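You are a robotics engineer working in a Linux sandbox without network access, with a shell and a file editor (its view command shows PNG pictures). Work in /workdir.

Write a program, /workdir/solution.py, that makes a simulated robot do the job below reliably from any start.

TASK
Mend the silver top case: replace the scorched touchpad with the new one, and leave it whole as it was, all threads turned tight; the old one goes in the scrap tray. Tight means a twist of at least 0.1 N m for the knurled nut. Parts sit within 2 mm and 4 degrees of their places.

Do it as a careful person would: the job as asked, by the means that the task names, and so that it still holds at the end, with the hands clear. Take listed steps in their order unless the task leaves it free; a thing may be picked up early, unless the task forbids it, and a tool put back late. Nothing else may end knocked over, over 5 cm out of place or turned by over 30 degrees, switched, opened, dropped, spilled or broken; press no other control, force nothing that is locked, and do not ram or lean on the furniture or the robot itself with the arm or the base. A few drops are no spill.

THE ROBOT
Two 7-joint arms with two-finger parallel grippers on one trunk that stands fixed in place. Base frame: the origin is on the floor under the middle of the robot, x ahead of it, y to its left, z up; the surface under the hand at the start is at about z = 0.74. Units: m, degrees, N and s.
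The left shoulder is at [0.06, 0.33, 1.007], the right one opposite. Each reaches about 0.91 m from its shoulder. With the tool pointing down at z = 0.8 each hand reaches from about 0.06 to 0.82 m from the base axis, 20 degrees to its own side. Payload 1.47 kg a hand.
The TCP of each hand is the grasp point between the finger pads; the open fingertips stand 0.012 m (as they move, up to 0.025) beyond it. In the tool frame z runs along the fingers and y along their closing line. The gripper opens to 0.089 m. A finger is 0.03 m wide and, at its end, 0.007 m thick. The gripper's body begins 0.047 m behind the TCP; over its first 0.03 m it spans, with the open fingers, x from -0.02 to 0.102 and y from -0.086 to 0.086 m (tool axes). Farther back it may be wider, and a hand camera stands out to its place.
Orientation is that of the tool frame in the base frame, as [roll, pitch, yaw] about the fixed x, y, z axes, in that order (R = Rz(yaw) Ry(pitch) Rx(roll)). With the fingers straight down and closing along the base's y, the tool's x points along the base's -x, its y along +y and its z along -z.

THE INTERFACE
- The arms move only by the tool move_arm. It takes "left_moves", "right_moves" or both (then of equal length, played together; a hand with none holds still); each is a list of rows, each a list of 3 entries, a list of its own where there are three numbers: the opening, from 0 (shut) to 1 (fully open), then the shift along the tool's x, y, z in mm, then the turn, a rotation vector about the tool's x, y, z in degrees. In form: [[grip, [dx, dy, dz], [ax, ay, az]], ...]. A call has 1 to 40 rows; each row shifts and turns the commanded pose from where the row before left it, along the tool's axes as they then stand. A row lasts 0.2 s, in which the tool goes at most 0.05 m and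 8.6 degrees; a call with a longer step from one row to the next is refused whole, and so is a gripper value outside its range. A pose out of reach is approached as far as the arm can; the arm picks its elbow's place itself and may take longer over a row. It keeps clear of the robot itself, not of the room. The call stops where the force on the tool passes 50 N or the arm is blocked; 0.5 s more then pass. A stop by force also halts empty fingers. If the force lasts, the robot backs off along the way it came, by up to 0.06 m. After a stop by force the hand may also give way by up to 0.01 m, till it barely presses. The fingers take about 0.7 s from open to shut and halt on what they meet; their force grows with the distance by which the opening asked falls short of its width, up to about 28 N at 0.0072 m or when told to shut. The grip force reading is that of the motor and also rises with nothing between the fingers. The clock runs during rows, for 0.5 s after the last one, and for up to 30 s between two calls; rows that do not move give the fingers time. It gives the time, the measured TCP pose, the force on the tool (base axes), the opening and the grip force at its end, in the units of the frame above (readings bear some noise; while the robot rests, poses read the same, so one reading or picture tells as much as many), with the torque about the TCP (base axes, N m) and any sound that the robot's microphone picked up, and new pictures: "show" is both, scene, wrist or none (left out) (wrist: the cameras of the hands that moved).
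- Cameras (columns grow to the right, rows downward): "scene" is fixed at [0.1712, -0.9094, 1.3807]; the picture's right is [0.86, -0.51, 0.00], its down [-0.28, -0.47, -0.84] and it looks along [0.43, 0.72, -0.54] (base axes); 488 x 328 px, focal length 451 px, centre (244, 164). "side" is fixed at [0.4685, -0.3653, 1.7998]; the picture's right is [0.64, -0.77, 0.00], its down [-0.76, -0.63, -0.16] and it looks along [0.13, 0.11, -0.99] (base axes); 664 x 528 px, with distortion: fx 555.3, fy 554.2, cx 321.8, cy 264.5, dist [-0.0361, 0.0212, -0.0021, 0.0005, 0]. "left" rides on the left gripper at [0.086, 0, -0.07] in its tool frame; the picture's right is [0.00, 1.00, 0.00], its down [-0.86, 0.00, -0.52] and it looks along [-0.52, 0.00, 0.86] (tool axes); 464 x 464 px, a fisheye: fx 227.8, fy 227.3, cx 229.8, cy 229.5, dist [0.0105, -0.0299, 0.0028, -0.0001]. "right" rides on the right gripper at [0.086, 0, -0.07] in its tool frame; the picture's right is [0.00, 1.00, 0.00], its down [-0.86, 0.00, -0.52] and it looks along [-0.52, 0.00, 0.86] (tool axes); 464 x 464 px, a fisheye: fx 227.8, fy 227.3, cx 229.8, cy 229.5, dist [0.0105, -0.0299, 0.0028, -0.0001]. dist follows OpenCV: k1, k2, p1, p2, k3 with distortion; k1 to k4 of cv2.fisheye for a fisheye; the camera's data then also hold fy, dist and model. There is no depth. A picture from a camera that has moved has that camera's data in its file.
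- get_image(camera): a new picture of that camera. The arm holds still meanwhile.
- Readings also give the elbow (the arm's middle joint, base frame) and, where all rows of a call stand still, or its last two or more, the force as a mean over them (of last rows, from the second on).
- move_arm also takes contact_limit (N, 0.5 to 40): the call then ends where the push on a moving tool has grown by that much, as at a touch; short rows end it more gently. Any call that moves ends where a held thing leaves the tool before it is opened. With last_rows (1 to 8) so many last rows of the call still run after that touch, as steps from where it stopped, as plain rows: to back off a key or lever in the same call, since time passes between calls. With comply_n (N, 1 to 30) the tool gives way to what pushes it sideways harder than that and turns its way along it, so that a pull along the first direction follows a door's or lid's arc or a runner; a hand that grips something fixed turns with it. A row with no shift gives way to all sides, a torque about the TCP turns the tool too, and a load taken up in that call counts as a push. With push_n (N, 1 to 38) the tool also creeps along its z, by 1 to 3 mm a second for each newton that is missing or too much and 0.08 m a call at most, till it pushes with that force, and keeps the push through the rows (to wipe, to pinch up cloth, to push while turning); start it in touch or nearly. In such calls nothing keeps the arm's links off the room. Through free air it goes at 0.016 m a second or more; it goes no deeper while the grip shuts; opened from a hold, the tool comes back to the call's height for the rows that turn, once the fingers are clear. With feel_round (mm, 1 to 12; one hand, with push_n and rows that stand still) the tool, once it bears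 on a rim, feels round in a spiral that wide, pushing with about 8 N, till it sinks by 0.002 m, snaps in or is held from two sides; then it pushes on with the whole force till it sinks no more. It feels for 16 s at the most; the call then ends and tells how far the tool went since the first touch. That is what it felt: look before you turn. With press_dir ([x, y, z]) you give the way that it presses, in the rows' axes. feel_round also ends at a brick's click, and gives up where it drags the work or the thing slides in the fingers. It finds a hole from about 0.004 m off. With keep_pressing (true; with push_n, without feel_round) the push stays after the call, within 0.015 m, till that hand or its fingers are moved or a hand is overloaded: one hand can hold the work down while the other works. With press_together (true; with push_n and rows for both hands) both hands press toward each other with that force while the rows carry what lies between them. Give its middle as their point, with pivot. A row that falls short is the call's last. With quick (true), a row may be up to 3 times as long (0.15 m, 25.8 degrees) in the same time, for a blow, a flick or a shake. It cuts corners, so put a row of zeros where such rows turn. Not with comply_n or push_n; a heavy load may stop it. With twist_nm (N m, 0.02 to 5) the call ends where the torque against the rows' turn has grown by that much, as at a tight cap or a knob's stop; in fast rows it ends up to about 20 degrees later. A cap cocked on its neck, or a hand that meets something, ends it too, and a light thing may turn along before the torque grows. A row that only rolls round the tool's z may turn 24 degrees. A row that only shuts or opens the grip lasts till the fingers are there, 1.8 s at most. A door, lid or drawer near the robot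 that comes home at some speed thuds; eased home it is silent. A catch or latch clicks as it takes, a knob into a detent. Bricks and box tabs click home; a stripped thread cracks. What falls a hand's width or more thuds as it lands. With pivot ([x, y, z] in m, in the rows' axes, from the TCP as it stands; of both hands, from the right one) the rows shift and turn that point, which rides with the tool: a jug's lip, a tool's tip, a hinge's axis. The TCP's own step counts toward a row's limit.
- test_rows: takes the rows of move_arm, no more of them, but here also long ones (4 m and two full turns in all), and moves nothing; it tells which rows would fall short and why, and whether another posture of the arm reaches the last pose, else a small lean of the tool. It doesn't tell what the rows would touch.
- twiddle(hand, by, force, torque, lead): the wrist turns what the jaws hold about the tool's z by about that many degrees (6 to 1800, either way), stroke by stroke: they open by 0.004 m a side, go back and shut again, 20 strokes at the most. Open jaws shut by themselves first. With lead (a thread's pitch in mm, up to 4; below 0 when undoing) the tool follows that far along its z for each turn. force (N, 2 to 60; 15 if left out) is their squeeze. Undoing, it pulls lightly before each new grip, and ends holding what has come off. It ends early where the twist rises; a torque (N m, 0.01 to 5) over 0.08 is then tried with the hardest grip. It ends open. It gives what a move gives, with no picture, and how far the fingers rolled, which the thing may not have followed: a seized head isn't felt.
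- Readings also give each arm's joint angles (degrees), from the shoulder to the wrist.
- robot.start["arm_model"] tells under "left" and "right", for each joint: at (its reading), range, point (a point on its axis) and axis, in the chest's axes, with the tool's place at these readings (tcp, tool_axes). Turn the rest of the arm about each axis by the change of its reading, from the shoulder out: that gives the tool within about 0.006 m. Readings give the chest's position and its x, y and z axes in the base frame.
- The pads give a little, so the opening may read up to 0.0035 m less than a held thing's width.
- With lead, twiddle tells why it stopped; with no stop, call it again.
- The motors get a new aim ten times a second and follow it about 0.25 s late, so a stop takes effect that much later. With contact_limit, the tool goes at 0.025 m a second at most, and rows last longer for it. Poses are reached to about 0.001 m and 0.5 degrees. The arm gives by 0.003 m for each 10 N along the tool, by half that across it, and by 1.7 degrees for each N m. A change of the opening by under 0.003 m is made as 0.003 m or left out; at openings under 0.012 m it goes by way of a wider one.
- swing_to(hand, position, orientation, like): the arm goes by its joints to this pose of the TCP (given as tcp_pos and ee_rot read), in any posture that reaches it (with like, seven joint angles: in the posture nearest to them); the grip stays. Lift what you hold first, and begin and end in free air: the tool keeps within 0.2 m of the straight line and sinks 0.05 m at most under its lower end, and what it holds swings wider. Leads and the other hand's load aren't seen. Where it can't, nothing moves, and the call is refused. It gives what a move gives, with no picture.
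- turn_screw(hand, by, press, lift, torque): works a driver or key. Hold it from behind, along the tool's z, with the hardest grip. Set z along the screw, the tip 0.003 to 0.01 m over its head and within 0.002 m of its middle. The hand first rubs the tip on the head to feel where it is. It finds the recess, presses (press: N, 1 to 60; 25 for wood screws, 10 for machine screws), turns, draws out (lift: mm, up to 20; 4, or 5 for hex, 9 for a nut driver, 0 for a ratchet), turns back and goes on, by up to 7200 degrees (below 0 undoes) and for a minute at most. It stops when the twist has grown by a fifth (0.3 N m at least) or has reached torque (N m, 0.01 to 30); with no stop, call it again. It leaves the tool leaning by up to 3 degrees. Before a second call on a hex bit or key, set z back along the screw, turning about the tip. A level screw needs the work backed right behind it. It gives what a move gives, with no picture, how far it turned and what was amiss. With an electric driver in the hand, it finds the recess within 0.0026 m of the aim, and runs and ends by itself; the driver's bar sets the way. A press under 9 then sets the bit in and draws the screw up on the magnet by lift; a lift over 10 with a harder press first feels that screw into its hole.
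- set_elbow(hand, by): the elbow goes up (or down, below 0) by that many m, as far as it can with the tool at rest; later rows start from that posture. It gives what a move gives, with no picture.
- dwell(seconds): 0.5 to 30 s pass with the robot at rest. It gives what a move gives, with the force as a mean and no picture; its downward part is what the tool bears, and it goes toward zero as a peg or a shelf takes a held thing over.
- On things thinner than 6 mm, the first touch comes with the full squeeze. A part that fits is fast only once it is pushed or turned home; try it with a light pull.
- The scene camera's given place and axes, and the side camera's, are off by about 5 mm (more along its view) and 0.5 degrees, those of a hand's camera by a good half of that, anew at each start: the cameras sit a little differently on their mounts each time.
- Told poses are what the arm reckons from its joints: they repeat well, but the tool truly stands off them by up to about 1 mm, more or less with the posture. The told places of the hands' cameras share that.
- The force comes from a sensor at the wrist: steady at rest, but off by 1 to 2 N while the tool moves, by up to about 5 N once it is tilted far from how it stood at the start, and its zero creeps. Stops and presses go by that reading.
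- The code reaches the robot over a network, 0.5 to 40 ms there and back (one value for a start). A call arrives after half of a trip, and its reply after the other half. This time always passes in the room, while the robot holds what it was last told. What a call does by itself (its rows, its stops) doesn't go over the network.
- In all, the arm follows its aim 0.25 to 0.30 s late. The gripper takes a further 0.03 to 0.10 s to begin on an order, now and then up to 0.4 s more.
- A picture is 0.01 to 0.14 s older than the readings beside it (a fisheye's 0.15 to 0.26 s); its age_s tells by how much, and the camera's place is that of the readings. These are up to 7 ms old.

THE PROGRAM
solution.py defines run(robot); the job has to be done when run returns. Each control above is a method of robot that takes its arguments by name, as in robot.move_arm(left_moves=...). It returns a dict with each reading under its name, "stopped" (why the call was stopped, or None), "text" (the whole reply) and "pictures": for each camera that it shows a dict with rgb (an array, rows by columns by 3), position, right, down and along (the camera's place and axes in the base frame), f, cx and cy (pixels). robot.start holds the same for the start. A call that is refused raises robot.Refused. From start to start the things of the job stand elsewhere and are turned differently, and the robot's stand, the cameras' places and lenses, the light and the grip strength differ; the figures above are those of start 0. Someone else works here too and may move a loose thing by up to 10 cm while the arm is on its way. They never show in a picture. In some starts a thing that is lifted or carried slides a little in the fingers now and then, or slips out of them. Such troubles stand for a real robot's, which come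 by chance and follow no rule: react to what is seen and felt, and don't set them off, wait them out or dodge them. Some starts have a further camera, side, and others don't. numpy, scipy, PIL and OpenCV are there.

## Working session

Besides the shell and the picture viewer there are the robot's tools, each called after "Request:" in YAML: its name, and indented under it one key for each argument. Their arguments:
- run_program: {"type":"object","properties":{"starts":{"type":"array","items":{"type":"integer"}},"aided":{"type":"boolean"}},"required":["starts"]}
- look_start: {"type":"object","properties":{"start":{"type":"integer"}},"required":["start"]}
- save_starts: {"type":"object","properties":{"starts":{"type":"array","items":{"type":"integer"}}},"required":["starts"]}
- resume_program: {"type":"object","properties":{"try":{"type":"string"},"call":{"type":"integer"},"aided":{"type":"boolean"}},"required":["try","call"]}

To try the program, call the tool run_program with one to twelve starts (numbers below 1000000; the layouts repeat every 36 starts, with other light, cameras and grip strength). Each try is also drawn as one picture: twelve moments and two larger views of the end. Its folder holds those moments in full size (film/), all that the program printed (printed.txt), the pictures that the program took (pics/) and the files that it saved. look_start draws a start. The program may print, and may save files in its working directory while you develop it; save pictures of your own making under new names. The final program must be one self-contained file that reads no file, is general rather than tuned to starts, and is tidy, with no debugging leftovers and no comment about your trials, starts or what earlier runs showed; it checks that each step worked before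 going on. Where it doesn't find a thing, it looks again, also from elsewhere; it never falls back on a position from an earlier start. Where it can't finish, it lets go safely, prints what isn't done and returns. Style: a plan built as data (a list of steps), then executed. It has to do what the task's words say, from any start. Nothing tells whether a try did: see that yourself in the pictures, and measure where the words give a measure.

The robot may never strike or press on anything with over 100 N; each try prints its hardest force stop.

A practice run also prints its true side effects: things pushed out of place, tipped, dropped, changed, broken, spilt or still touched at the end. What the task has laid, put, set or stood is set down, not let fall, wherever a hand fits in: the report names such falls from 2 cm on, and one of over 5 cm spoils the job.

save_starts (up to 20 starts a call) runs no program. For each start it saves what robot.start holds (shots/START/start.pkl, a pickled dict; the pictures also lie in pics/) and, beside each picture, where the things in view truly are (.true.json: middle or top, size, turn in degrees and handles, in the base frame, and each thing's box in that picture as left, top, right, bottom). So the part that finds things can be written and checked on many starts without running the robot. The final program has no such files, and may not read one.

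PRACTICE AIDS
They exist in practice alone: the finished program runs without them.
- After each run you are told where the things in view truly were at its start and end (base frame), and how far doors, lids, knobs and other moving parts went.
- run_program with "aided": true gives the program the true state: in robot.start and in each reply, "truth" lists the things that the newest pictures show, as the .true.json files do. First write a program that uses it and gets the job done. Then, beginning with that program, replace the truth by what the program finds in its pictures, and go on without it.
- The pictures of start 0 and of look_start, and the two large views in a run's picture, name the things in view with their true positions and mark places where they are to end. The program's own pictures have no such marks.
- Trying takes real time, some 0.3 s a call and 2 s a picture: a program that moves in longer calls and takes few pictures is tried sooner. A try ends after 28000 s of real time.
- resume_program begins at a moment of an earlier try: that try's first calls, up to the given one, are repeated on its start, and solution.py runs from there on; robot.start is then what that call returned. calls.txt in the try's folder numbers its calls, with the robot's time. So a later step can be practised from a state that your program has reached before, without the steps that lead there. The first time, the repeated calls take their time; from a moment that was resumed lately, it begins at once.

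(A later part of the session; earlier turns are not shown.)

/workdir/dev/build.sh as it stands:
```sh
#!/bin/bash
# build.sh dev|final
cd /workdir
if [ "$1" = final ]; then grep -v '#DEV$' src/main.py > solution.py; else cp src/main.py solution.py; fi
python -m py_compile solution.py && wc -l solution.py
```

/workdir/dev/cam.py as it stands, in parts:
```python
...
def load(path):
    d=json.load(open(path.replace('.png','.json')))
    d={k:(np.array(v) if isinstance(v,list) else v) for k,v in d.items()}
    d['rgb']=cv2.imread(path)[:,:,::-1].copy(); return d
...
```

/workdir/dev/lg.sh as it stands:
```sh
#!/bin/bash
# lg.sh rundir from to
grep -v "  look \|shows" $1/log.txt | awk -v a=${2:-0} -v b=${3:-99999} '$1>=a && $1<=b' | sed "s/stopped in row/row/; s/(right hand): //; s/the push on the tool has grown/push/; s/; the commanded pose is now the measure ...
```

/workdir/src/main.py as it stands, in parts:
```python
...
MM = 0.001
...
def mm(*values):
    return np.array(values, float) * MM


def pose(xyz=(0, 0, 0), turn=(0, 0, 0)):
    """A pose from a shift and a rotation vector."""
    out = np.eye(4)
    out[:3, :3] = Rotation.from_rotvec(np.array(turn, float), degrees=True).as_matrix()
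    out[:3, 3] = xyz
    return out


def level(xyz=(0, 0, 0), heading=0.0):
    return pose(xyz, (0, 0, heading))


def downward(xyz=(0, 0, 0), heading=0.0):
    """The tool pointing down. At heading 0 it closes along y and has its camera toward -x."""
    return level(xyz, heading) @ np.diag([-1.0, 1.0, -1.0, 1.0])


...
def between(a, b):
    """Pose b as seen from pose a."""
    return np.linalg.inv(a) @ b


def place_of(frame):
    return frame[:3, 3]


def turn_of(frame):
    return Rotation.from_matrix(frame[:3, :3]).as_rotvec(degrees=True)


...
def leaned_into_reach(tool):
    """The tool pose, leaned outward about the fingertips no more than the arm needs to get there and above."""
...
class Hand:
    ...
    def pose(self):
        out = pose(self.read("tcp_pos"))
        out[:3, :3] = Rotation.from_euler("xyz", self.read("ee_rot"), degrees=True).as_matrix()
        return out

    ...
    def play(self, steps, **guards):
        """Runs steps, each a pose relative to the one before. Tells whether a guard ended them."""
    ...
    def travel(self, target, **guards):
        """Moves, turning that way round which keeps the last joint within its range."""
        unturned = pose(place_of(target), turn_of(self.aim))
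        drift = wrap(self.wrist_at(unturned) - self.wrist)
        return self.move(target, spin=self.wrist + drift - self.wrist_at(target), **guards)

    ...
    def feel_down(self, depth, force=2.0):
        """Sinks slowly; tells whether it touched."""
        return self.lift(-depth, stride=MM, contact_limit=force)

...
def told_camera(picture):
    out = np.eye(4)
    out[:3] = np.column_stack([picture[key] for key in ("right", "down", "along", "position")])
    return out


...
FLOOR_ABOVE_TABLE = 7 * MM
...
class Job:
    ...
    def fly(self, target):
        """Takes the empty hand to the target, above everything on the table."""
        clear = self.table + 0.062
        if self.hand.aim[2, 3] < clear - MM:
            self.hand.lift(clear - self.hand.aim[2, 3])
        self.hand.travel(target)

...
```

View /tmp/v/a.png

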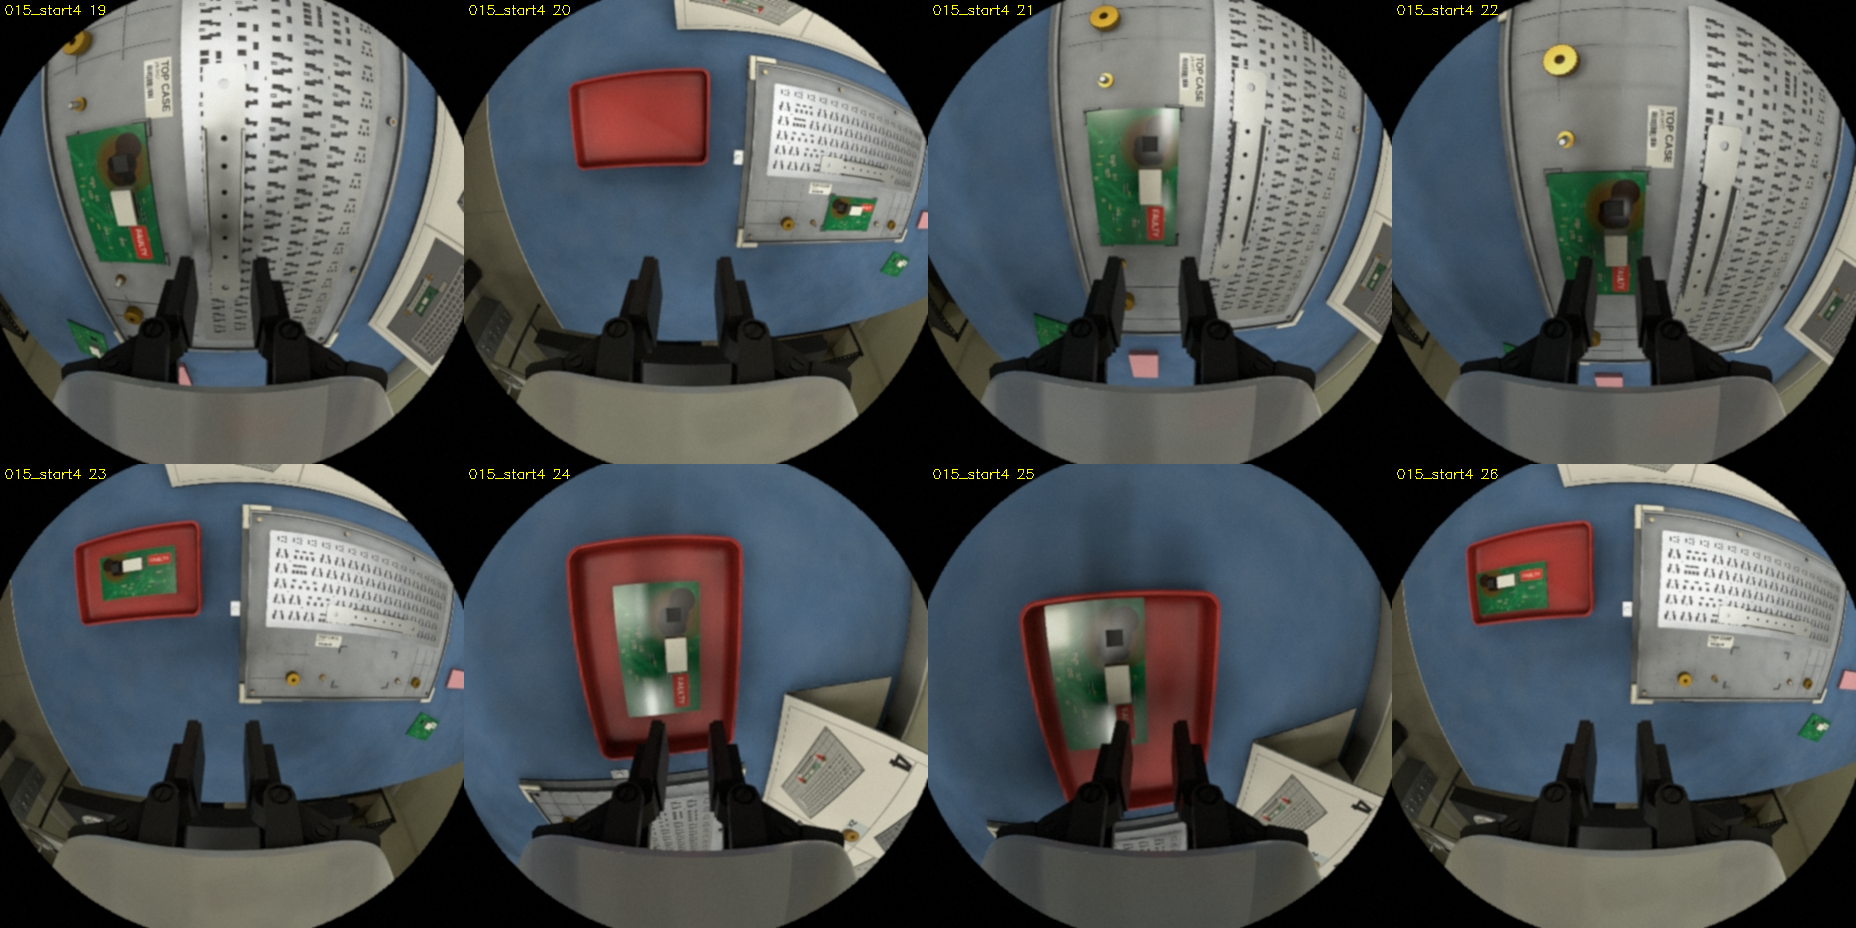

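```bash
cd /workdir && grep -n "" runs/015_start4/log.txt | awk '$2>=277 && $2<=308' | cut -c1-220; grep -n "" runs/015_start4/calls.txt | sed -n 1,5p;  awk '{print}' runs/015_start4/calls.txt | grep -E " (27[6-9]|28[0-9]|29[0-9]|31[4-8])\.[0-9]" | cut -c1-250
```

```text
78: 277.2         mv 1 {} F [-0.1  0.1  4.2] T [-0.18, 0.08, 0.0] w 0.0144 z 0.781 j7 -57.8 
79: 278.7         mv 13 {'contact_limit': 2.0} F [-0.5 -0.5  0.6] T [0.0, 0.01, -0.01] w 0.0144 z 0.7799 j7 -57.8 stopped in row 5 (right hand): the force on the tool changed by as much as was asked; the commanded pose n
80: 280.5 STEP 6 put the scorched touchpad in the scrap tray 1
81: 285.5      look 23 j7 20.7
82: 289.6      look 24 j7 -60.2
83: 289.6       shows scorched touchpad [740.17 10.28 744.21 0.45 0.41 -0.31] [1. 1.]
84: 292.7      look 25 j7 -58.7
85: 292.7       shows scorched touchpad [740.15 10.28 744.16 0.39 -0.08 -0.29] [0. 0.]
86: 292.7       shows scorched touchpad [740.34 -0.94 709.02 13.89 5.43 4.72] [0.1  0.28]
87: 292.7 TROUBLE put the scorched touchpad in the scrap tray the scorched touchpad isn't where it just was
88: 294.4 STEP 6 put the scorched touchpad in the scrap tray 2
89: 299.3      look 26 j7 20.3
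90: 303.5      look 27 j7 -60.7
91: 303.5       shows scorched touchpad [724.09 36.38 744.11 0.50 -0.09 -0.59] [0.98 0.82]
92: 303.5       shows scorched touchpad [723.93 1.26 743.14 3.78 7.62 -0.21] [0.47 0.41]
93: 306.5      look 28 j7 -56.1
94: 306.5       shows scorched touchpad [724.02 36.32 744.03 0.41 0.68 -0.60] [0.73 1.  ]
95: 306.5    FOUND scorched touchpad [724.02 36.32 744.03 0.41 0.68 -0.60] in case [118.70 336.71 -2.64 0.41 0.68 -0.39] [([0.725, 0.036, 0.75], -90.0, 0)]
96: 306.5    in tray [[-45.0, -26.0, 4.0], [-44.0, 74.0, 5.0], [12.0, -27.0, 4.0], [14.0, 73.0, 4.0]]
97: 306.5 STEP 7 fit the new touchpad 0
1:1 3.2 s move_arm
2:2 10.4 s move_arm
3:3 11.4 s dwell
4:4 11.4 s get_image
5:5 13.1 s move_arm
198 276.5 s move_arm
199 277.2 s move_arm
200 278.7 s move_arm
201 280.5 s move_arm
202 281.3 s move_arm
203 284.5 s move_arm
204 285.5 s dwell
205 285.6 s get_image
206 288.6 s move_arm
207 289.6 s dwell
208 289.7 s get_image
209 290.9 s move_arm
210 291.7 s move_arm
211 292.7 s dwell
212 292.7 s get_image
213 294.4 s move_arm
214 298.3 s move_arm
215 299.3 s dwell
216 299.4 s get_image
228 314.9 s dwell
229 314.9 s get_image
230 317.3 s move_arm
231 318.9 s move_arm
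```

```bash
cd /workdir && dev/lg.sh runs/015_start4 418 800 200 | grep -v is_at
```

```text
 418.5 held right nut in case [-0.51 -70.01 13.79 0.32 0.11 -0.05] slid [0.05 0.06 -0.00 0.00 0.00 -0.00] [0.5 1. ]
 418.5 TROUBLE tighten the right nut the right nut doesn't sit right in the fingers
 420.1 mv 40 {cl 2.0} F [-0.1 -0.3 -0.3] T [-0.02, -0.05, -0.01] w 0.0176 z 0.7856 j7 -87.7 row 5 the force on the tool changed by as much as was asked; the commanded pose now lies on the row's line, 
 421.9 STEP 9 tighten the right nut 1
 426.7 FOUND right nut [603.36 -369.19 756.74 0.00 0.00 0.04] in case [-0.23 -70.04 10.07 0.00 0.00 -0.00] [([0.603, -0.185, 0.752], 137.0, 0), ([0.603, -0.369, 0.763], 158.0, 0)]
 533.5 twiddle the twist at the wrist rose to the torque asked for fingers rolled: 635.0 | strokes: 6 | stopped: the twist at the wrist rose to the torque asked for [604.00 -370.80 780.60 172.15 -50.8
 541.8 FOUND right nut [603.67 -370.25 751.96 -0.00 0.00 0.04] in case [0.08 -71.11 5.29 -0.00 0.00 -0.00] [([0.603, -0.186, 0.752], 137.0, 0), ([0.603, -0.371, 0.758], 135.0, 0)]
 541.8 STEP 10 tighten the left nut 0
 547.3 FOUND left nut [603.16 -185.88 747.08 0.00 0.00 0.04] in case [-0.30 113.27 0.40 0.00 0.00 0.00] [([0.603, -0.186, 0.752], 137.0, 0), ([0.603, -0.371, 0.758], 135.0, 0)]
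 554.6 held left nut in case [-0.46 69.90 14.06 -0.05 0.14 -0.16] slid [-0.15 -1.02 -0.00 0.00 0.00 -0.00] [0.58 1. ]
 556.5 held left nut in case [-0.45 69.90 14.07 -0.06 0.14 -0.16] slid [0.02 0.01 -0.00 0.00 0.00 -0.00] [0.58 1. ]
 558.3 held left nut in case [0.88 69.43 15.06 0.15 -0.32 0.33] slid [0.00 0.00 -0.00 0.00 0.00 -0.00] [0.58 1. ]
 560.2 held left nut in case [0.25 70.28 14.41 -0.08 0.13 -0.18] slid [0.01 0.01 -0.00 0.00 0.00 -0.00] [0.58 1. ]
 562.4 mv 9 {cl 2.0} F [-0.3 0.1 -0.1] T [-0.01, -0.06, -0.01] w 0.0176 z 0.7877 j7 -71.3 row 4 the force on the tool changed by as much as was asked; the commanded pose now lies on the row's line, as
 562.4 nut touch [-0.36 69.81 12.53 -0.10 0.10 -0.14]
 563.6 nut press [-0.16 69.81 12.43 -0.10 0.10 -0.14] [-1.7, -0.2, 3.6]
 566.2 nut roll [-0.37 69.88 10.02 0.10 0.23 133.86] [-1.7, -2.1, 0.7]
 567.1 STEP 10 tighten the left nut 1
 577.8 FOUND left nut [603.42 -229.42 756.37 0.00 -0.00 0.04] in case [-0.07 69.73 9.70 0.00 -0.00 -0.00] [([0.603, -0.229, 0.762], -90.0, 0), ([0.603, -0.369, 0.758], 135.0, 0)]
 586.0 mv 13 {'twist_nm': 0.05} F [-0.7 -0.5 -0.4] T [0.01, -0.03, 0.0] w 0.0176 z 0.7847 j7 -108.8 row 4 the torque grew by the amount asked
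 625.8 twiddle None fingers rolled: 720.0 | strokes: 5 [603.80 -229.70 783.40 161.59 -78.29 0.01]
 673.5 twiddle None fingers rolled: 720.0 | strokes: 6 [604.20 -228.90 782.50 160.75 -79.28 -0.41]
 682.5 FOUND left nut [604.25 -230.03 753.36 0.00 -0.00 0.04] in case [0.76 69.12 6.69 0.00 -0.00 0.00] [([0.604, -0.23, 0.759], -127.0, 0), ([0.604, -0.37, 0.758], 134.0, 0)]
 682.5 STEP 10 tighten the left nut 2
 687.6 FOUND left nut [604.33 -229.71 754.04 0.00 -0.00 0.04] in case [0.84 69.43 7.37 0.00 -0.00 -0.00] [([0.604, -0.23, 0.759], -127.0, 0), ([0.604, -0.37, 0.758], 134.0, 0)]
 724.2 twiddle the twist at the wrist rose to the torque asked for fingers rolled: 169.0 | strokes: 3 | stopped: the twist at the wrist rose to the torque asked for [603.90 -229.10 781.40 97.50 -151.0
 734.5 FOUND left nut [603.68 -229.85 752.20 0.00 0.00 0.04] in case [0.19 69.29 5.52 0.00 0.00 0.00] [([0.604, -0.23, 0.758], 82.0, 0), ([0.604, -0.37, 0.758], 134.0, 0)]
 734.5 STEP 11 take the hand away 0
```

```bash
cd /workdir && dev/lg.sh runs/015_start2 0 800 190 | grep -v "is_at" | cut -c1-190
```

```text
 0.0 STEP 0 move the left hand aside 0
 0.0 STEP 1 find the top case 0
 10.3 case [504.35 -248.66 747.00 0.00 0.00 -0.03]
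 10.3 STEP 2 calibrate the camera 0
 34.7 mv 31 {cl 2.0} F [0.1 0.2 0.2] T [-0.04, 0.0, -0.01] w 0.0 z 0.7718 j7 -88.1 row 17 the force on the tool changed by as much as was asked; the commanded pose now lies on the row's line
 37.4 calib [ 0.53 2.36 -2.37 -0.13 -0.05 0.2 -0.3 -0.44 -0. -0. 0. -0.19] [504.54 -249.33 751.38 -0.00 0.00 -0.22] 0.7473751476072029 [1.015 0.991 0.995] [np.float64(0.3), np.float64(0.32),
 37.4 STEP 3 take off the right nut 0
 42.0 FOUND right nut [504.46 -319.59 752.11 0.00 0.00 -0.22] in case [0.19 -70.27 4.73 0.00 -0.00 -0.00] [([0.504, -0.18, 0.758], -90.0, 0), ([0.504, -0.32, 0.758], -90.0, 0)]
 71.1 mv 13 {} F [-2.4 0.2 3.7] T [0.0, 0.03, 0.01] w 0.0173 z 0.7829 j7 -156.0 
 124.3 mv 13 {cl 2.0} F [-0.1 -0.1 0.8] T [0.0, -0.01, 0.0] w 0.018 z 0.7751 j7 -89.0 row 8 the force on the tool changed by as much as was asked; the commanded pose now lies on the row's li
 125.3 STEP 3 take off the right nut 1
 130.7 FOUND right nut [504.44 -364.69 747.17 -0.00 0.00 -0.22] in case [0.33 -115.36 -0.21 0.00 -0.00 -0.00] [([0.504, -0.18, 0.758], -90.0, 0), ([0.504, -0.365, 0.752], 156.0, 0)]
 130.7 STEP 4 take off the left nut 0
 135.9 FOUND left nut [504.21 -179.49 752.70 0.00 -0.00 -0.22] in case [-0.60 69.83 5.32 0.00 -0.00 -0.00] [([0.504, -0.18, 0.758], -90.0, 0), ([0.504, -0.365, 0.752], 156.0, 0)]
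 183.7 mv 13 {} F [-3.7 -1.6 3.4] T [0.06, 0.0, -0.01] w 0.0176 z 0.785 j7 -154.8 
 218.8 mv 13 {cl 2.0} F [-0.2 0.1 0.1] T [0.0, -0.04, 0.0] w 0.0176 z 0.776 j7 -56.6 row 7 the force on the tool changed by as much as was asked; the commanded pose now lies on the row's lin
 219.7 STEP 4 take off the left nut 1
 225.2 FOUND left nut [505.07 -134.09 747.62 -0.00 -0.00 -0.22] in case [0.09 115.23 0.25 0.00 -0.00 -0.00] [([0.505, -0.135, 0.752], 131.0, 0), ([0.504, -0.365, 0.752], 156.0, 0)]
 225.2 STEP 5 take off the bracket 0
 230.4 FOUND bracket [504.27 -249.53 751.27 -0.30 0.00 -0.10] in case [-0.28 -0.20 3.89 -0.30 0.00 0.12] [([0.504, -0.25, 0.756], -90.0, 0)]
 238.8 mv 13 {cl 2.0} F [ 0.4 -0.1 0.1] T [0.0, 0.03, 0.01] w 0.022 z 0.7797 j7 -75.6 row 6 the force on the tool changed by as much as was asked; the commanded pose now lies on the row's li
 239.7 STEP 5 take off the bracket 1
 246.5 FOUND bracket [592.78 -249.52 750.29 -0.37 0.00 -0.36] in case [88.23 0.14 2.92 -0.37 0.00 -0.15] [([0.592, -0.25, 0.755], -90.0, 0)]
 246.5 STEP 6 put the scorched touchpad in the scrap tray 0
 255.9 FOUND scorched touchpad [521.04 -249.09 747.17 -0.08 -0.30 -0.28] in case [16.49 0.30 -0.20 -0.08 -0.30 -0.07] [([0.521, -0.25, 0.753], -90.0, 0)]
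 255.9 in tray [[-149.0, -361.0, 7.0], [-148.0, -261.0, 7.0], [-91.0, -362.0, 7.0], [-90.0, -262.0, 7.0]]
 261.1 mv 6 {cl 8} F [0.1 0. 0.2] T [0.0, 0.0, 0.0] w 0.0 z 0.7939 j7 -73.4 row 6 LEFT
 261.1 TROUBLE put the scorched touchpad in the scrap tray the part slipped out of the fingers
 263.2 STEP 6 put the scorched touchpad in the scrap tray 1
 275.2 FOUND scorched touchpad [523.13 -249.39 748.68 -0.15 -3.73 -0.55] in case [18.59 0.01 1.30 -0.15 -3.73 -0.33] [([0.522, -0.25, 0.755], -91.0, 3)]
 275.2 in tray [[-146.0, -360.0, 7.0], [-145.0, -260.0, 6.0], [-88.0, -361.0, 10.0], [-87.0, -261.0, 10.0]]
 287.0 TROUBLE put the scorched touchpad in the scrap tray the part slipped out of the fingers
 288.9 STEP 6 put the scorched touchpad in the scrap tray 2
 296.6 FOUND scorched touchpad [628.89 61.50 744.96 -0.07 -0.67 0.29] in case [123.17 311.30 -2.41 -0.07 -0.67 0.51] [([0.629, 0.06, 0.75], -90.0, 0)]
 296.6 in tray [[-41.0, -49.0, 4.0], [-42.0, 51.0, 4.0], [17.0, -49.0, 5.0], [16.0, 51.0, 5.0]]
 296.6 STEP 7 fit the new touchpad 0
 300.8 collar [505.24 -319.33 747.38 -0.00 0.00 -0.22] [1.]
 303.2 collar [505.23 -179.18 747.38 -0.00 0.00 -0.22] [1.]
 303.2 case [505.24 -249.25 747.38 0.00 0.00 0.00] 0.14014214594072705
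 312.2 FOUND new touchpad [439.50 -544.18 747.16 0.99 -11.04 36.64] in case [-65.76 -294.92 -0.22 0.99 -11.04 36.64] [([0.438, -0.545, 0.753], -53.0, 11)]
 323.8 held new touchpad in case [15.95 -0.76 5.41 -0.02 0.12 -0.17] slid [0.12 0.95 0.17 -0.05 0.00 -0.13] [1.]
 325.6 held new touchpad in case [15.95 0.82 5.33 -0.04 0.12 -0.18] slid [-0.01 -0.01 -0.01 -0.00 -0.00 -0.03] [1.]
 327.4 held new touchpad in case [15.75 -0.86 5.18 -0.02 0.10 -0.24] slid [-0.01 -0.03 -0.08 0.04 0.00 -0.05] [1.]
 329.2 held new touchpad in case [15.98 0.62 5.94 0.09 -0.27 0.30] slid [0.03 -0.03 0.15 -0.24 0.00 0.03] [1.]
 331.6 mv 9 {cl 2.0} F [-0.5 0. 0.9] T [-0.03, -0.08, 0.0] w 0.014 z 0.7808 j7 -77.2 row 5 the force on the tool changed by as much as was asked; the commanded pose now lies on the row's lin
 332.6 held new touchpad in case [16.53 -0.10 2.45 0.35 0.07 0.12] slid [-0.14 0.14 -0.42 0.64 -0.00 -0.16] [1.]
 335.4 held new touchpad in case [16.25 0.35 5.42 -0.03 -0.23 -0.46] slid [0.05 0.06 0.01 -0.03 -0.00 -0.08] [1.]
 337.2 held new touchpad in case [15.26 -0.52 5.17 -0.22 0.13 0.03] slid [-0.02 0.05 0.03 0.12 -0.00 -0.01] [1.]
 339.0 held new touchpad in case [16.19 0.26 5.97 0.31 0.06 0.10] slid [0.01 -0.12 -0.06 -0.17 -0.00 0.07] [1.]
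 340.8 held new touchpad in case [16.07 0.17 5.94 -0.00 -0.26 0.07] slid [0.01 0.07 0.07 0.07 -0.00 -0.04] [1.]
 342.6 mv 9 {cl 2.0} F [-0.9 -0.3 0.2] T [0.03, -0.07, -0.01] w 0.014 z 0.7799 j7 -76.4 row 6 the force on the tool changed by as much as was asked; the commanded pose now lies on the row's 
 343.6 held new touchpad in case [16.21 0.42 1.57 0.19 -0.22 0.01] slid [-0.00 0.08 -0.10 0.22 -0.00 -0.01] [1.]
 346.4 held new touchpad in case [17.06 -0.60 6.12 -0.50 0.09 0.09] slid [0.01 -0.11 0.13 -0.40 -0.00 0.02] [1.]
 348.2 held new touchpad in case [16.23 -0.01 5.47 0.29 0.04 0.10] slid [-0.01 -0.00 -0.10 0.10 -0.00 0.01] [1.]
 350.1 held new touchpad in case [16.07 0.55 5.43 -0.09 0.05 -0.23] slid [-0.01 -0.02 0.06 -0.06 -0.00 -0.04] [1.]
 352.0 held new touchpad in case [16.98 -0.03 4.99 0.15 0.04 -0.23] slid [0.01 0.15 -0.05 0.26 -0.00 0.01] [1.]
 354.7 mv 9 {cl 2.0} F [-0.6 0. 0.1] T [0.05, -0.01, -0.02] w 0.014 z 0.7799 j7 -76.8 row 7 the force on the tool changed by as much as was asked; the commanded pose now lies on the row's li
 355.7 held new touchpad in case [15.71 -0.13 1.59 -0.01 0.07 0.18] slid [0.02 -0.07 0.06 -0.14 -0.00 -0.04] [1.]
 356.7 STEP 7 fit the new touchpad 1
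 362.2 FOUND new touchpad [520.83 -248.97 747.25 0.05 -0.55 -0.34] in case [15.60 0.29 -0.13 0.05 -0.55 -0.34] [([0.52, -0.25, 0.753], -90.0, 0)]
 362.2 STEP 8 fit the bracket 0
 365.4 collar [505.20 -319.43 747.38 0.00 -0.00 0.00] [1.]
 368.7 collar [505.06 -179.35 747.38 -0.00 0.00 0.00] [1.]
 368.7 case [505.13 -249.39 747.38 0.00 0.00 0.06] 0.1400753604616077
 374.6 FOUND bracket [592.80 -249.40 750.64 -0.03 0.00 -0.39] in case [87.67 -0.09 3.27 -0.03 0.00 -0.45] [([0.592, -0.25, 0.755], -90.0, 0)]
 381.7 held bracket in case [-0.38 -0.54 13.32 -0.21 -0.06 0.11] slid [0.10 -0.88 -0.25 0.27 0.00 -0.07] [1. 1. 1. 1. 1. 1.]
 383.6 held bracket in case [0.36 0.53 14.89 0.50 -0.10 0.07] slid [-0.01 -0.01 -0.03 0.02 0.00 -0.03] [1. 1. 1. 1. 1. 1.]
 385.4 held bracket in case [-0.02 -0.63 14.31 -0.28 -0.06 -0.46] slid [0.00 -0.01 -0.01 -0.05 0.00 -0.03] [1. 1. 1. 1. 1. 1.]
 387.3 held bracket in case [0.58 -0.01 15.08 -0.34 -0.05 0.03] slid [0.00 -0.03 -0.06 -0.03 0.00 0.00] [1. 1. 1. 1. 1. 1.]
 391.4 mv 14 {cl 2.0} F [-0.1 -0.1 0.3] T [-0.03, -0.05, 0.02] w 0.022 z 0.7803 j7 -80.1 row 14 the force on the tool changed by as much as was asked; the commanded pose now lies on the row'
 392.4 held bracket in case [-0.37 0.34 4.05 0.26 -0.09 -0.03] slid [-0.01 0.04 0.07 0.01 0.00 -0.07] [1. 1. 1. 1. 1. 1.]
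 393.4 STEP 8 fit the bracket 1
 398.6 FOUND bracket [504.83 -249.36 750.81 -0.30 -0.00 0.04] in case [-0.30 0.03 3.44 -0.30 -0.00 -0.02] [([0.504, -0.25, 0.756], -90.0, 0)]
 398.6 STEP 9 tighten the right nut 0
 404.0 FOUND right nut [505.02 -364.60 746.95 -0.00 0.00 0.06] in case [-0.23 -115.21 -0.42 -0.00 0.00 -0.00] [([0.505, -0.135, 0.752], 131.0, 0), ([0.504, -0.365, 0.752], 156.0, 0)]
 411.4 held right nut in case [-0.06 -69.85 14.29 0.06 0.23 0.09] slid [0.01 -0.21 -0.00 0.00 0.00 -0.00] [0.54 1. ]
 413.4 mv 9 {cl 2.0} F [-0.4 -0.1 0.3] T [0.02, -0.06, 0.0] w 0.018 z 0.7861 j7 -86.4 row 7 the force on the tool changed by as much as was asked; the commanded pose now lies on the row's li
 413.4 nut touch [-0.39 -70.07 10.22 0.10 0.20 0.04]
 414.5 mv 3 {} F [-2.6 -0.3 5. ] T [0.04, -0.03, -0.01] w 0.018 z 0.7861 j7 -86.4 
 414.5 nut press [-0.39 -69.97 10.22 0.10 0.20 0.04] [-2.6, -0.3, 5.0]
 417.3 mv 11 {} F [-3.5 -1. 3.8] T [0.0, -0.06, 0.02] w 0.018 z 0.7854 j7 143.4 
 417.3 nut roll [-0.42 -70.04 9.52 0.27 -0.02 118.84] [-3.5, -1.0, 3.8]
 418.6 STEP 9 tighten the right nut 1
 429.6 FOUND right nut [505.06 -319.18 756.94 -0.00 0.00 0.06] in case [-0.14 -69.79 9.56 -0.00 0.00 -0.00] [([0.505, -0.135, 0.752], 131.0, 0), ([0.505, -0.32, 0.762], -84.0, 0)]
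 523.1 twiddle the twist at the wrist rose to the torque asked for fingers rolled: 671.0 | strokes: 6 | stopped: the twist at the wrist rose to the torque asked for [504.10 -319.50 781.00 12
 532.5 FOUND right nut [504.17 -319.13 752.64 0.00 -0.00 0.06] in case [-1.03 -69.73 5.26 0.00 -0.00 -0.00] [([0.503, -0.135, 0.752], 131.0, 0), ([0.504, -0.32, 0.758], 133.0, 0)]
 532.5 STEP 10 tighten the left nut 0
 537.7 FOUND left nut [503.71 -134.20 747.44 -0.00 0.00 0.06] in case [-1.30 115.19 0.06 -0.00 0.00 -0.00] [([0.503, -0.135, 0.752], 131.0, 0), ([0.504, -0.32, 0.758], 133.0, 0)]
 544.9 held left nut in case [-0.23 70.21 14.44 -0.10 -0.01 -0.22] slid [-0.16 -0.19 -0.00 0.00 0.00 -0.00] [0.64 1. ]
 546.7 held left nut in case [-0.23 70.32 14.43 -0.10 -0.00 -0.22] slid [0.01 0.11 -0.00 0.00 -0.00 -0.00] [0.55 1. ]
 548.5 held left nut in case [0.49 69.73 14.22 -0.09 0.01 0.28] slid [0.10 -0.01 -0.00 0.00 0.00 -0.00] [0.64 1. ]
 550.3 held left nut in case [0.60 69.73 15.14 -0.10 -0.01 0.29] slid [-0.05 0.03 -0.00 0.00 -0.00 -0.00] [0.55 1. ]
 552.4 mv 9 {cl 2.0} F [-0.1 -0.4 0.3] T [0.06, -0.03, 0.02] w 0.0176 z 0.7888 j7 -73.5 row 4 the force on the tool changed by as much as was asked; the commanded pose now lies on the row's 
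 552.4 nut touch [-0.01 70.09 12.93 0.30 0.30 -0.26]
 553.5 mv 3 {} F [-2. -0.8 4.7] T [0.01, 0.01, 0.02] w 0.0176 z 0.7887 j7 -73.6 
 553.5 nut press [0.04 70.09 12.83 0.30 0.40 -0.26] [-2.0, -0.8, 4.7]
 556.1 nut roll [-0.52 70.05 10.13 0.01 -0.28 130.84] [-1.8, -1.4, -2.3]
 557.0 STEP 10 tighten the left nut 1
 567.7 FOUND left nut [504.87 -178.73 756.87 0.00 0.00 0.06] in case [-0.19 70.66 9.49 0.00 0.00 -0.00] [([0.504, -0.179, 0.762], -96.0, 0), ([0.504, -0.319, 0.758], 133.0, 0)]
 600.9 mv 1 {} F [-3. -2.8 0.5] T [-0.03, -0.01, 0.01] w 0.0176 z 0.7828 j7 155.1 
 610.7 mv 1 {} F [-3.3 -2.8 0.1] T [0.01, 0.04, 0.0] w 0.018 z 0.782 j7 156.0 
 657.1 twiddle None fingers rolled: 720.0 | strokes: 5 [504.50 -179.30 780.60 -21.93 178.58 -0.94]
 678.7 twiddle the twist at the wrist rose to the torque asked for fingers rolled: 27.0 | strokes: 2 | stopped: the twist at the wrist rose to the torque asked for [504.20 -179.50 780.40 170
 685.2 FOUND left nut [504.79 -178.94 753.06 0.00 -0.00 0.06] in case [-0.27 70.45 5.69 0.00 -0.00 -0.00] [([0.504, -0.18, 0.758], 82.0, 0), ([0.504, -0.32, 0.758], 133.0, 0)]
 685.2 STEP 11 take the hand away 0
```

```bash
cd /workdir && cp src/main.py dev/main_v1.py && grep -n "look 30\|look 31\|look 29" runs/015_start4/log.txt; sed -n 222,234p runs/015_start4/calls.txt; grep -i "leaflet" all_truth.txt | head -3; cat > dev/scenario.py <<'E'
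import pickle
def restore(job, run, n):
    d = pickle.load(open(f'/workdir/runs/{run}/v{n:03d}.pkl','rb'))
    job.case, job.table, job.gains = d['case'], d['table'], d['gains']
    job.correction = between(told_camera(d['pic']), d['camera'])
    job.mounts = [between(d['tool'], told_camera(d['pic']))]*10
def scenario(g, job):
    restore(job, '015_start4', 30)
    h = job.hand; R = job.robot
    job.case = level((0.60341, -0.29933, 0.74667), -0.04)
    near = job.case @ pose((0, -0.28, 0))
    middle = np.array([*place_of(near)[:2], job.table + FLOOR_ABOVE_TABLE])
    tool = downward(middle + (0, 0, 0.2), -90) @ pose((-0.04, 0, 0))
    D.log('start', h.reply['text'])
    try:
        job.fly(leaned_into_reach(tool))
    except Trouble as t:
        D.log('trouble', t)
    D.log('after', D.six(between(tool, h.pose)), h.reply['text'])
    for i in range(3):
        h.reply = R.dwell(seconds=0.5); D.log('dwell', D.six(between(tool, h.pose)))
    h.aim = h.pose
    # repeatability of approaches
    rng = np.random.default_rng(0)
    base = job.case @ downward((0.027, 0, 0.05), -90)
    h.travel(base)
    def rest():
        h.reply = R.dwell(seconds=0.5)
        return D.six(pose(place_of(h.pose) - place_of(h.aim), turn_of(h.pose @ np.linalg.inv(h.aim))))
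    for name, ways in (('vertical', [(0,0,4)]), ('oblique', [(2,2,6),(0,0,3)]), ('oblique long', [(4,4,10),(0,0,6),(0,0,4),(0,0,2)])):
        for i in range(7):
            t = pose(np.r_[rng.uniform(-0.7,0.7,2),0]*MM) @ base
            path = [h.aim] + [pose(mm(*w)) @ t for w in ways] + [t]
            h.play([between(a,b) for a,b in zip(path,path[1:])])
            e1 = rest()
            h.feel_down(3*MM)
            D.log(name, e1, 'then', rest())
    return True
E
dev/build.sh dev
```

```text
98: 311.6      look 29 j7 -97.1
100: 314.9      look 30 j7 -81.7
105: 321.7      look 31 j7 -97.2
222 306.5 s dwell
223 306.6 s get_image
224 310.6 s move_arm
225 311.6 s dwell
226 311.6 s get_image
227 313.9 s move_arm
228 314.9 s dwell
229 314.9 s get_image
230 317.3 s move_arm
231 318.9 s move_arm
232 320.7 s move_arm
233 321.7 s dwell
234 321.7 s get_image
      touchpad leaflet [0.84, -0.283, 0.873] [0.42, 0.193, 0.265] -92.0 0 [0.74, 1.005]
1022 solution.py
```

Request:
resume_program:
  try: "015_start4"
  call: 229
  aided: true

```text
start 4: the program ran to its end; ended at 422 s after 90 calls; force stops 0; side effects: none; picture: runs/016_start4/film.png
truly, at the start (base frame, m): new touchpad middle [0.491, -0.52, 0.746], turned -108.0 degrees; touchpad bracket middle [0.604, -0.3, 0.756], turned -90.0 degrees; knurled nut middle [0.604, -0.23, 0.758], turned -90.0 degrees; knurled nut middle [0.604, -0.37, 0.758], turned -90.0 degrees; scorched touchpad middle [0.62, -0.3, 0.753], turned -90.0 degrees; scrap tray top [0.74, 0.01, 0.744], turned -90.0 degrees; scrap tray middle [0.74, 0.01, 0.752], turned -90.0 degrees; silver top case middle [0.69, -0.3, 0.752], turned -90.0 degrees; pink foam rest middle [0.615, -0.575, 0.745], turned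 -90.0 degrees
truly, at the end (base frame, m): new touchpad middle [0.491, -0.52, 0.746], turned -108.0 degrees; touchpad bracket middle [0.693, -0.301, 0.755], turned -90.0 degrees; knurled nut middle [0.603, -0.185, 0.752], turned 137.0 degrees; knurled nut middle [0.603, -0.414, 0.752], turned 157.0 degrees; scorched touchpad middle [0.725, 0.036, 0.75], turned -90.0 degrees; scrap tray top [0.74, 0.01, 0.744], turned -90.0 degrees; silver top case middle [0.689, -0.299, 0.752], turned -90.0 degrees; pink foam rest middle [0.615, -0.575, 0.745], turned -90.0 degrees; touchpad leaflet middle [0.952, -0.243, 0.873], turned -88.0 degrees; scrap tray middle [0.74, 0.01, 0.752], turned -90.0 degrees
```

```bash
cd /workdir; grep -v "^left_\|^chest" runs/016_start4/log.txt | cut -c1-260
```

```text
 314.9 start taken
 319.1 after [0.03 -0.31 0.57 -0.20 0.10 0.00] time: 319.1
right_tcp_pos: [0.6029, -0.6193, 0.9461]
right_ee_rot: [179.8, -0.1, 90.0]
right_ft_force: [-0.1, -0.3, -0.4]
right_ft_torque: [0.04, -0.02, -0.01]
right_width: 0.0224
right_gripper_force: 0.1
right_joint angles: [-35.3, 29.8, 9.6, 80.3, -4.8, 70.1, -115.3]
right_elbow: [0.221, -0.4328, 1.2349]
right joints allow a turn about the tool's z of: [310.0, -70.0]
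 320.1 dwell [0.23 -0.41 0.37 -0.30 -0.00 0.00]
 321.1 dwell [0.23 -0.31 0.47 -0.30 -0.00 0.00]
 322.1 dwell [0.23 -0.31 0.37 -0.30 -0.00 0.00]
 328.9 vertical [-0.30 -0.13 0.73 -0.00 -0.00 0.04] then [-0.30 -0.03 0.73 -0.00 -0.10 0.04]
 333.3 vertical [-0.27 0.53 0.53 -0.00 -0.00 0.04] then [-0.17 0.43 0.53 -0.00 -0.10 0.04]
 337.7 vertical [-0.45 0.37 0.53 -0.00 -0.00 0.04] then [-0.65 0.17 0.53 -0.00 -0.10 0.04]
 342.1 vertical [-0.06 0.43 0.63 -0.00 -0.00 0.04] then [-0.06 0.53 0.53 -0.00 -0.10 0.04]
 346.5 vertical [-0.17 0.14 0.63 -0.00 -0.00 0.04] then [0.23 0.14 0.13 -0.00 -0.00 0.04]
 350.9 vertical [-0.65 0.05 0.33 -0.00 -0.10 0.04] then [-0.65 -0.05 0.03 -0.00 -0.10 0.04]
 355.3 vertical [0.09 0.00 0.03 -0.00 -0.10 0.04] then [0.09 -0.10 -0.07 -0.00 -0.10 0.04]
 359.9 oblique [-0.03 0.10 0.33 -0.00 -0.00 0.04] then [0.07 0.00 0.23 -0.00 -0.10 0.04]
 364.5 oblique [-0.22 -0.41 -0.37 -0.00 -0.10 0.04] then [-0.12 -0.21 -0.17 -0.00 -0.00 0.04]
 369.1 oblique [0.07 -0.24 0.53 -0.00 -0.10 0.04] then [-0.03 -0.24 -0.47 -0.00 -0.10 0.04]
 373.7 oblique [0.15 -0.03 -0.57 -0.00 -0.00 0.04] then [0.25 0.17 -0.47 -0.00 -0.10 0.04]
 378.3 oblique [-0.45 0.04 -0.07 -0.00 -0.10 0.04] then [-0.35 0.14 -0.37 -0.00 -0.00 0.04]
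 382.9 oblique [-0.07 0.21 -0.27 -0.00 -0.00 0.04] then [0.13 0.11 -0.47 -0.00 -0.10 0.04]
 387.5 oblique [-0.21 0.18 -0.67 -0.00 -0.00 0.04] then [-0.11 0.08 -0.47 -0.00 -0.00 0.04]
 392.5 oblique long [-0.17 0.04 -0.47 -0.00 -0.10 0.04] then [0.03 0.04 -0.67 -0.00 -0.00 0.04]
 397.5 oblique long [-0.67 -0.30 -0.67 -0.00 -0.10 0.04] then [-0.27 -0.30 -0.57 -0.00 -0.00 0.04]
 402.4 oblique long [0.00 -0.16 -1.27 -0.00 -0.00 0.04] then [-0.20 -0.16 -1.27 -0.00 -0.10 0.04]
 407.4 oblique long [-0.25 0.11 -0.87 -0.00 -0.00 0.04] then [-0.15 -0.09 -1.17 -0.00 -0.00 0.04]
 412.4 oblique long [-0.49 -0.80 -0.87 -0.00 -0.00 0.04] then [-0.39 -0.60 -1.07 -0.00 -0.10 0.04]
 417.4 oblique long [-0.22 -0.25 -1.27 -0.00 -0.10 0.04] then [-0.22 -0.35 -1.17 -0.00 -0.10 0.04]
 422.4 oblique long [-0.51 -0.20 -1.37 -0.00 -0.10 0.04] then [-0.31 -0.00 -1.17 -0.00 -0.10 0.04]
```

```bash
cd /workdir && cat runs/0*/log.txt runs/0*/printed.txt 2>/dev/null | grep -o "stopped in row[^|]*\|stopped: [^|]*" | sed 's/row [0-9]*/row N/; s/[0-9.]\+/#/g' | cut -c1-330 | sort | uniq -c | sort -rn | head -20
```

```text
     50 stopped in row N 
     25 stopped in row N (
     18 stopped in row N (right hand): it sank and bears again, or is held from two sides; the commanded pose is now the measured one
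     15 stopped in row N (right hand): the force on the tool changed by as much as was asked; the commanded pose now lies on the row's line, as far along as the tool go
     13 stopped in row N (right hand): the force on the tool changed by as much as was asked; the commanded pose now lies on the row's line, as far along as the tool got
     12 stopped in row N (right hand): the force on the tool changed by as much as was asked; the
     10 stopped in row N (right hand): the held thing left the tool; the commanded pose is now the measured one
      9 stopped in row N (right hand): it sank and bears again, or i []
      6 stopped in row N (right hand): the held thing left the tool; the commanded pose is now the
      6 stopped in row N (right hand): the held thing left the tool; []
      5 stopped in row N (right hand): the held thing left the tool []
      4 stopped: it has come off its thread and is still held
      4 stopped in row N (right hand): the force on the tool changed by as much as was asked; the commanded pose now lies on the row's line, as far along as the tool g
      3 stopped in row N (right hand): the held thing left the tool; the commanded pose is now th
      3 stopped in row N (right hand): the force on the tool changed by as much as was asked; the 
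      2 stopped: the twist at the wrist rose to the torque asked for [# -# # # -# #]
      2 stopped in row N (right hand): the force on the tool passed  []
      1 stopped: the twist at the wrist rose to the torque asked for [# -# # # -# -#]
      1 stopped: the twist at the wrist rose to the torque asked for [# -# # # # -#]
      1 stopped: the twist at the wrist rose to the torque asked for
```

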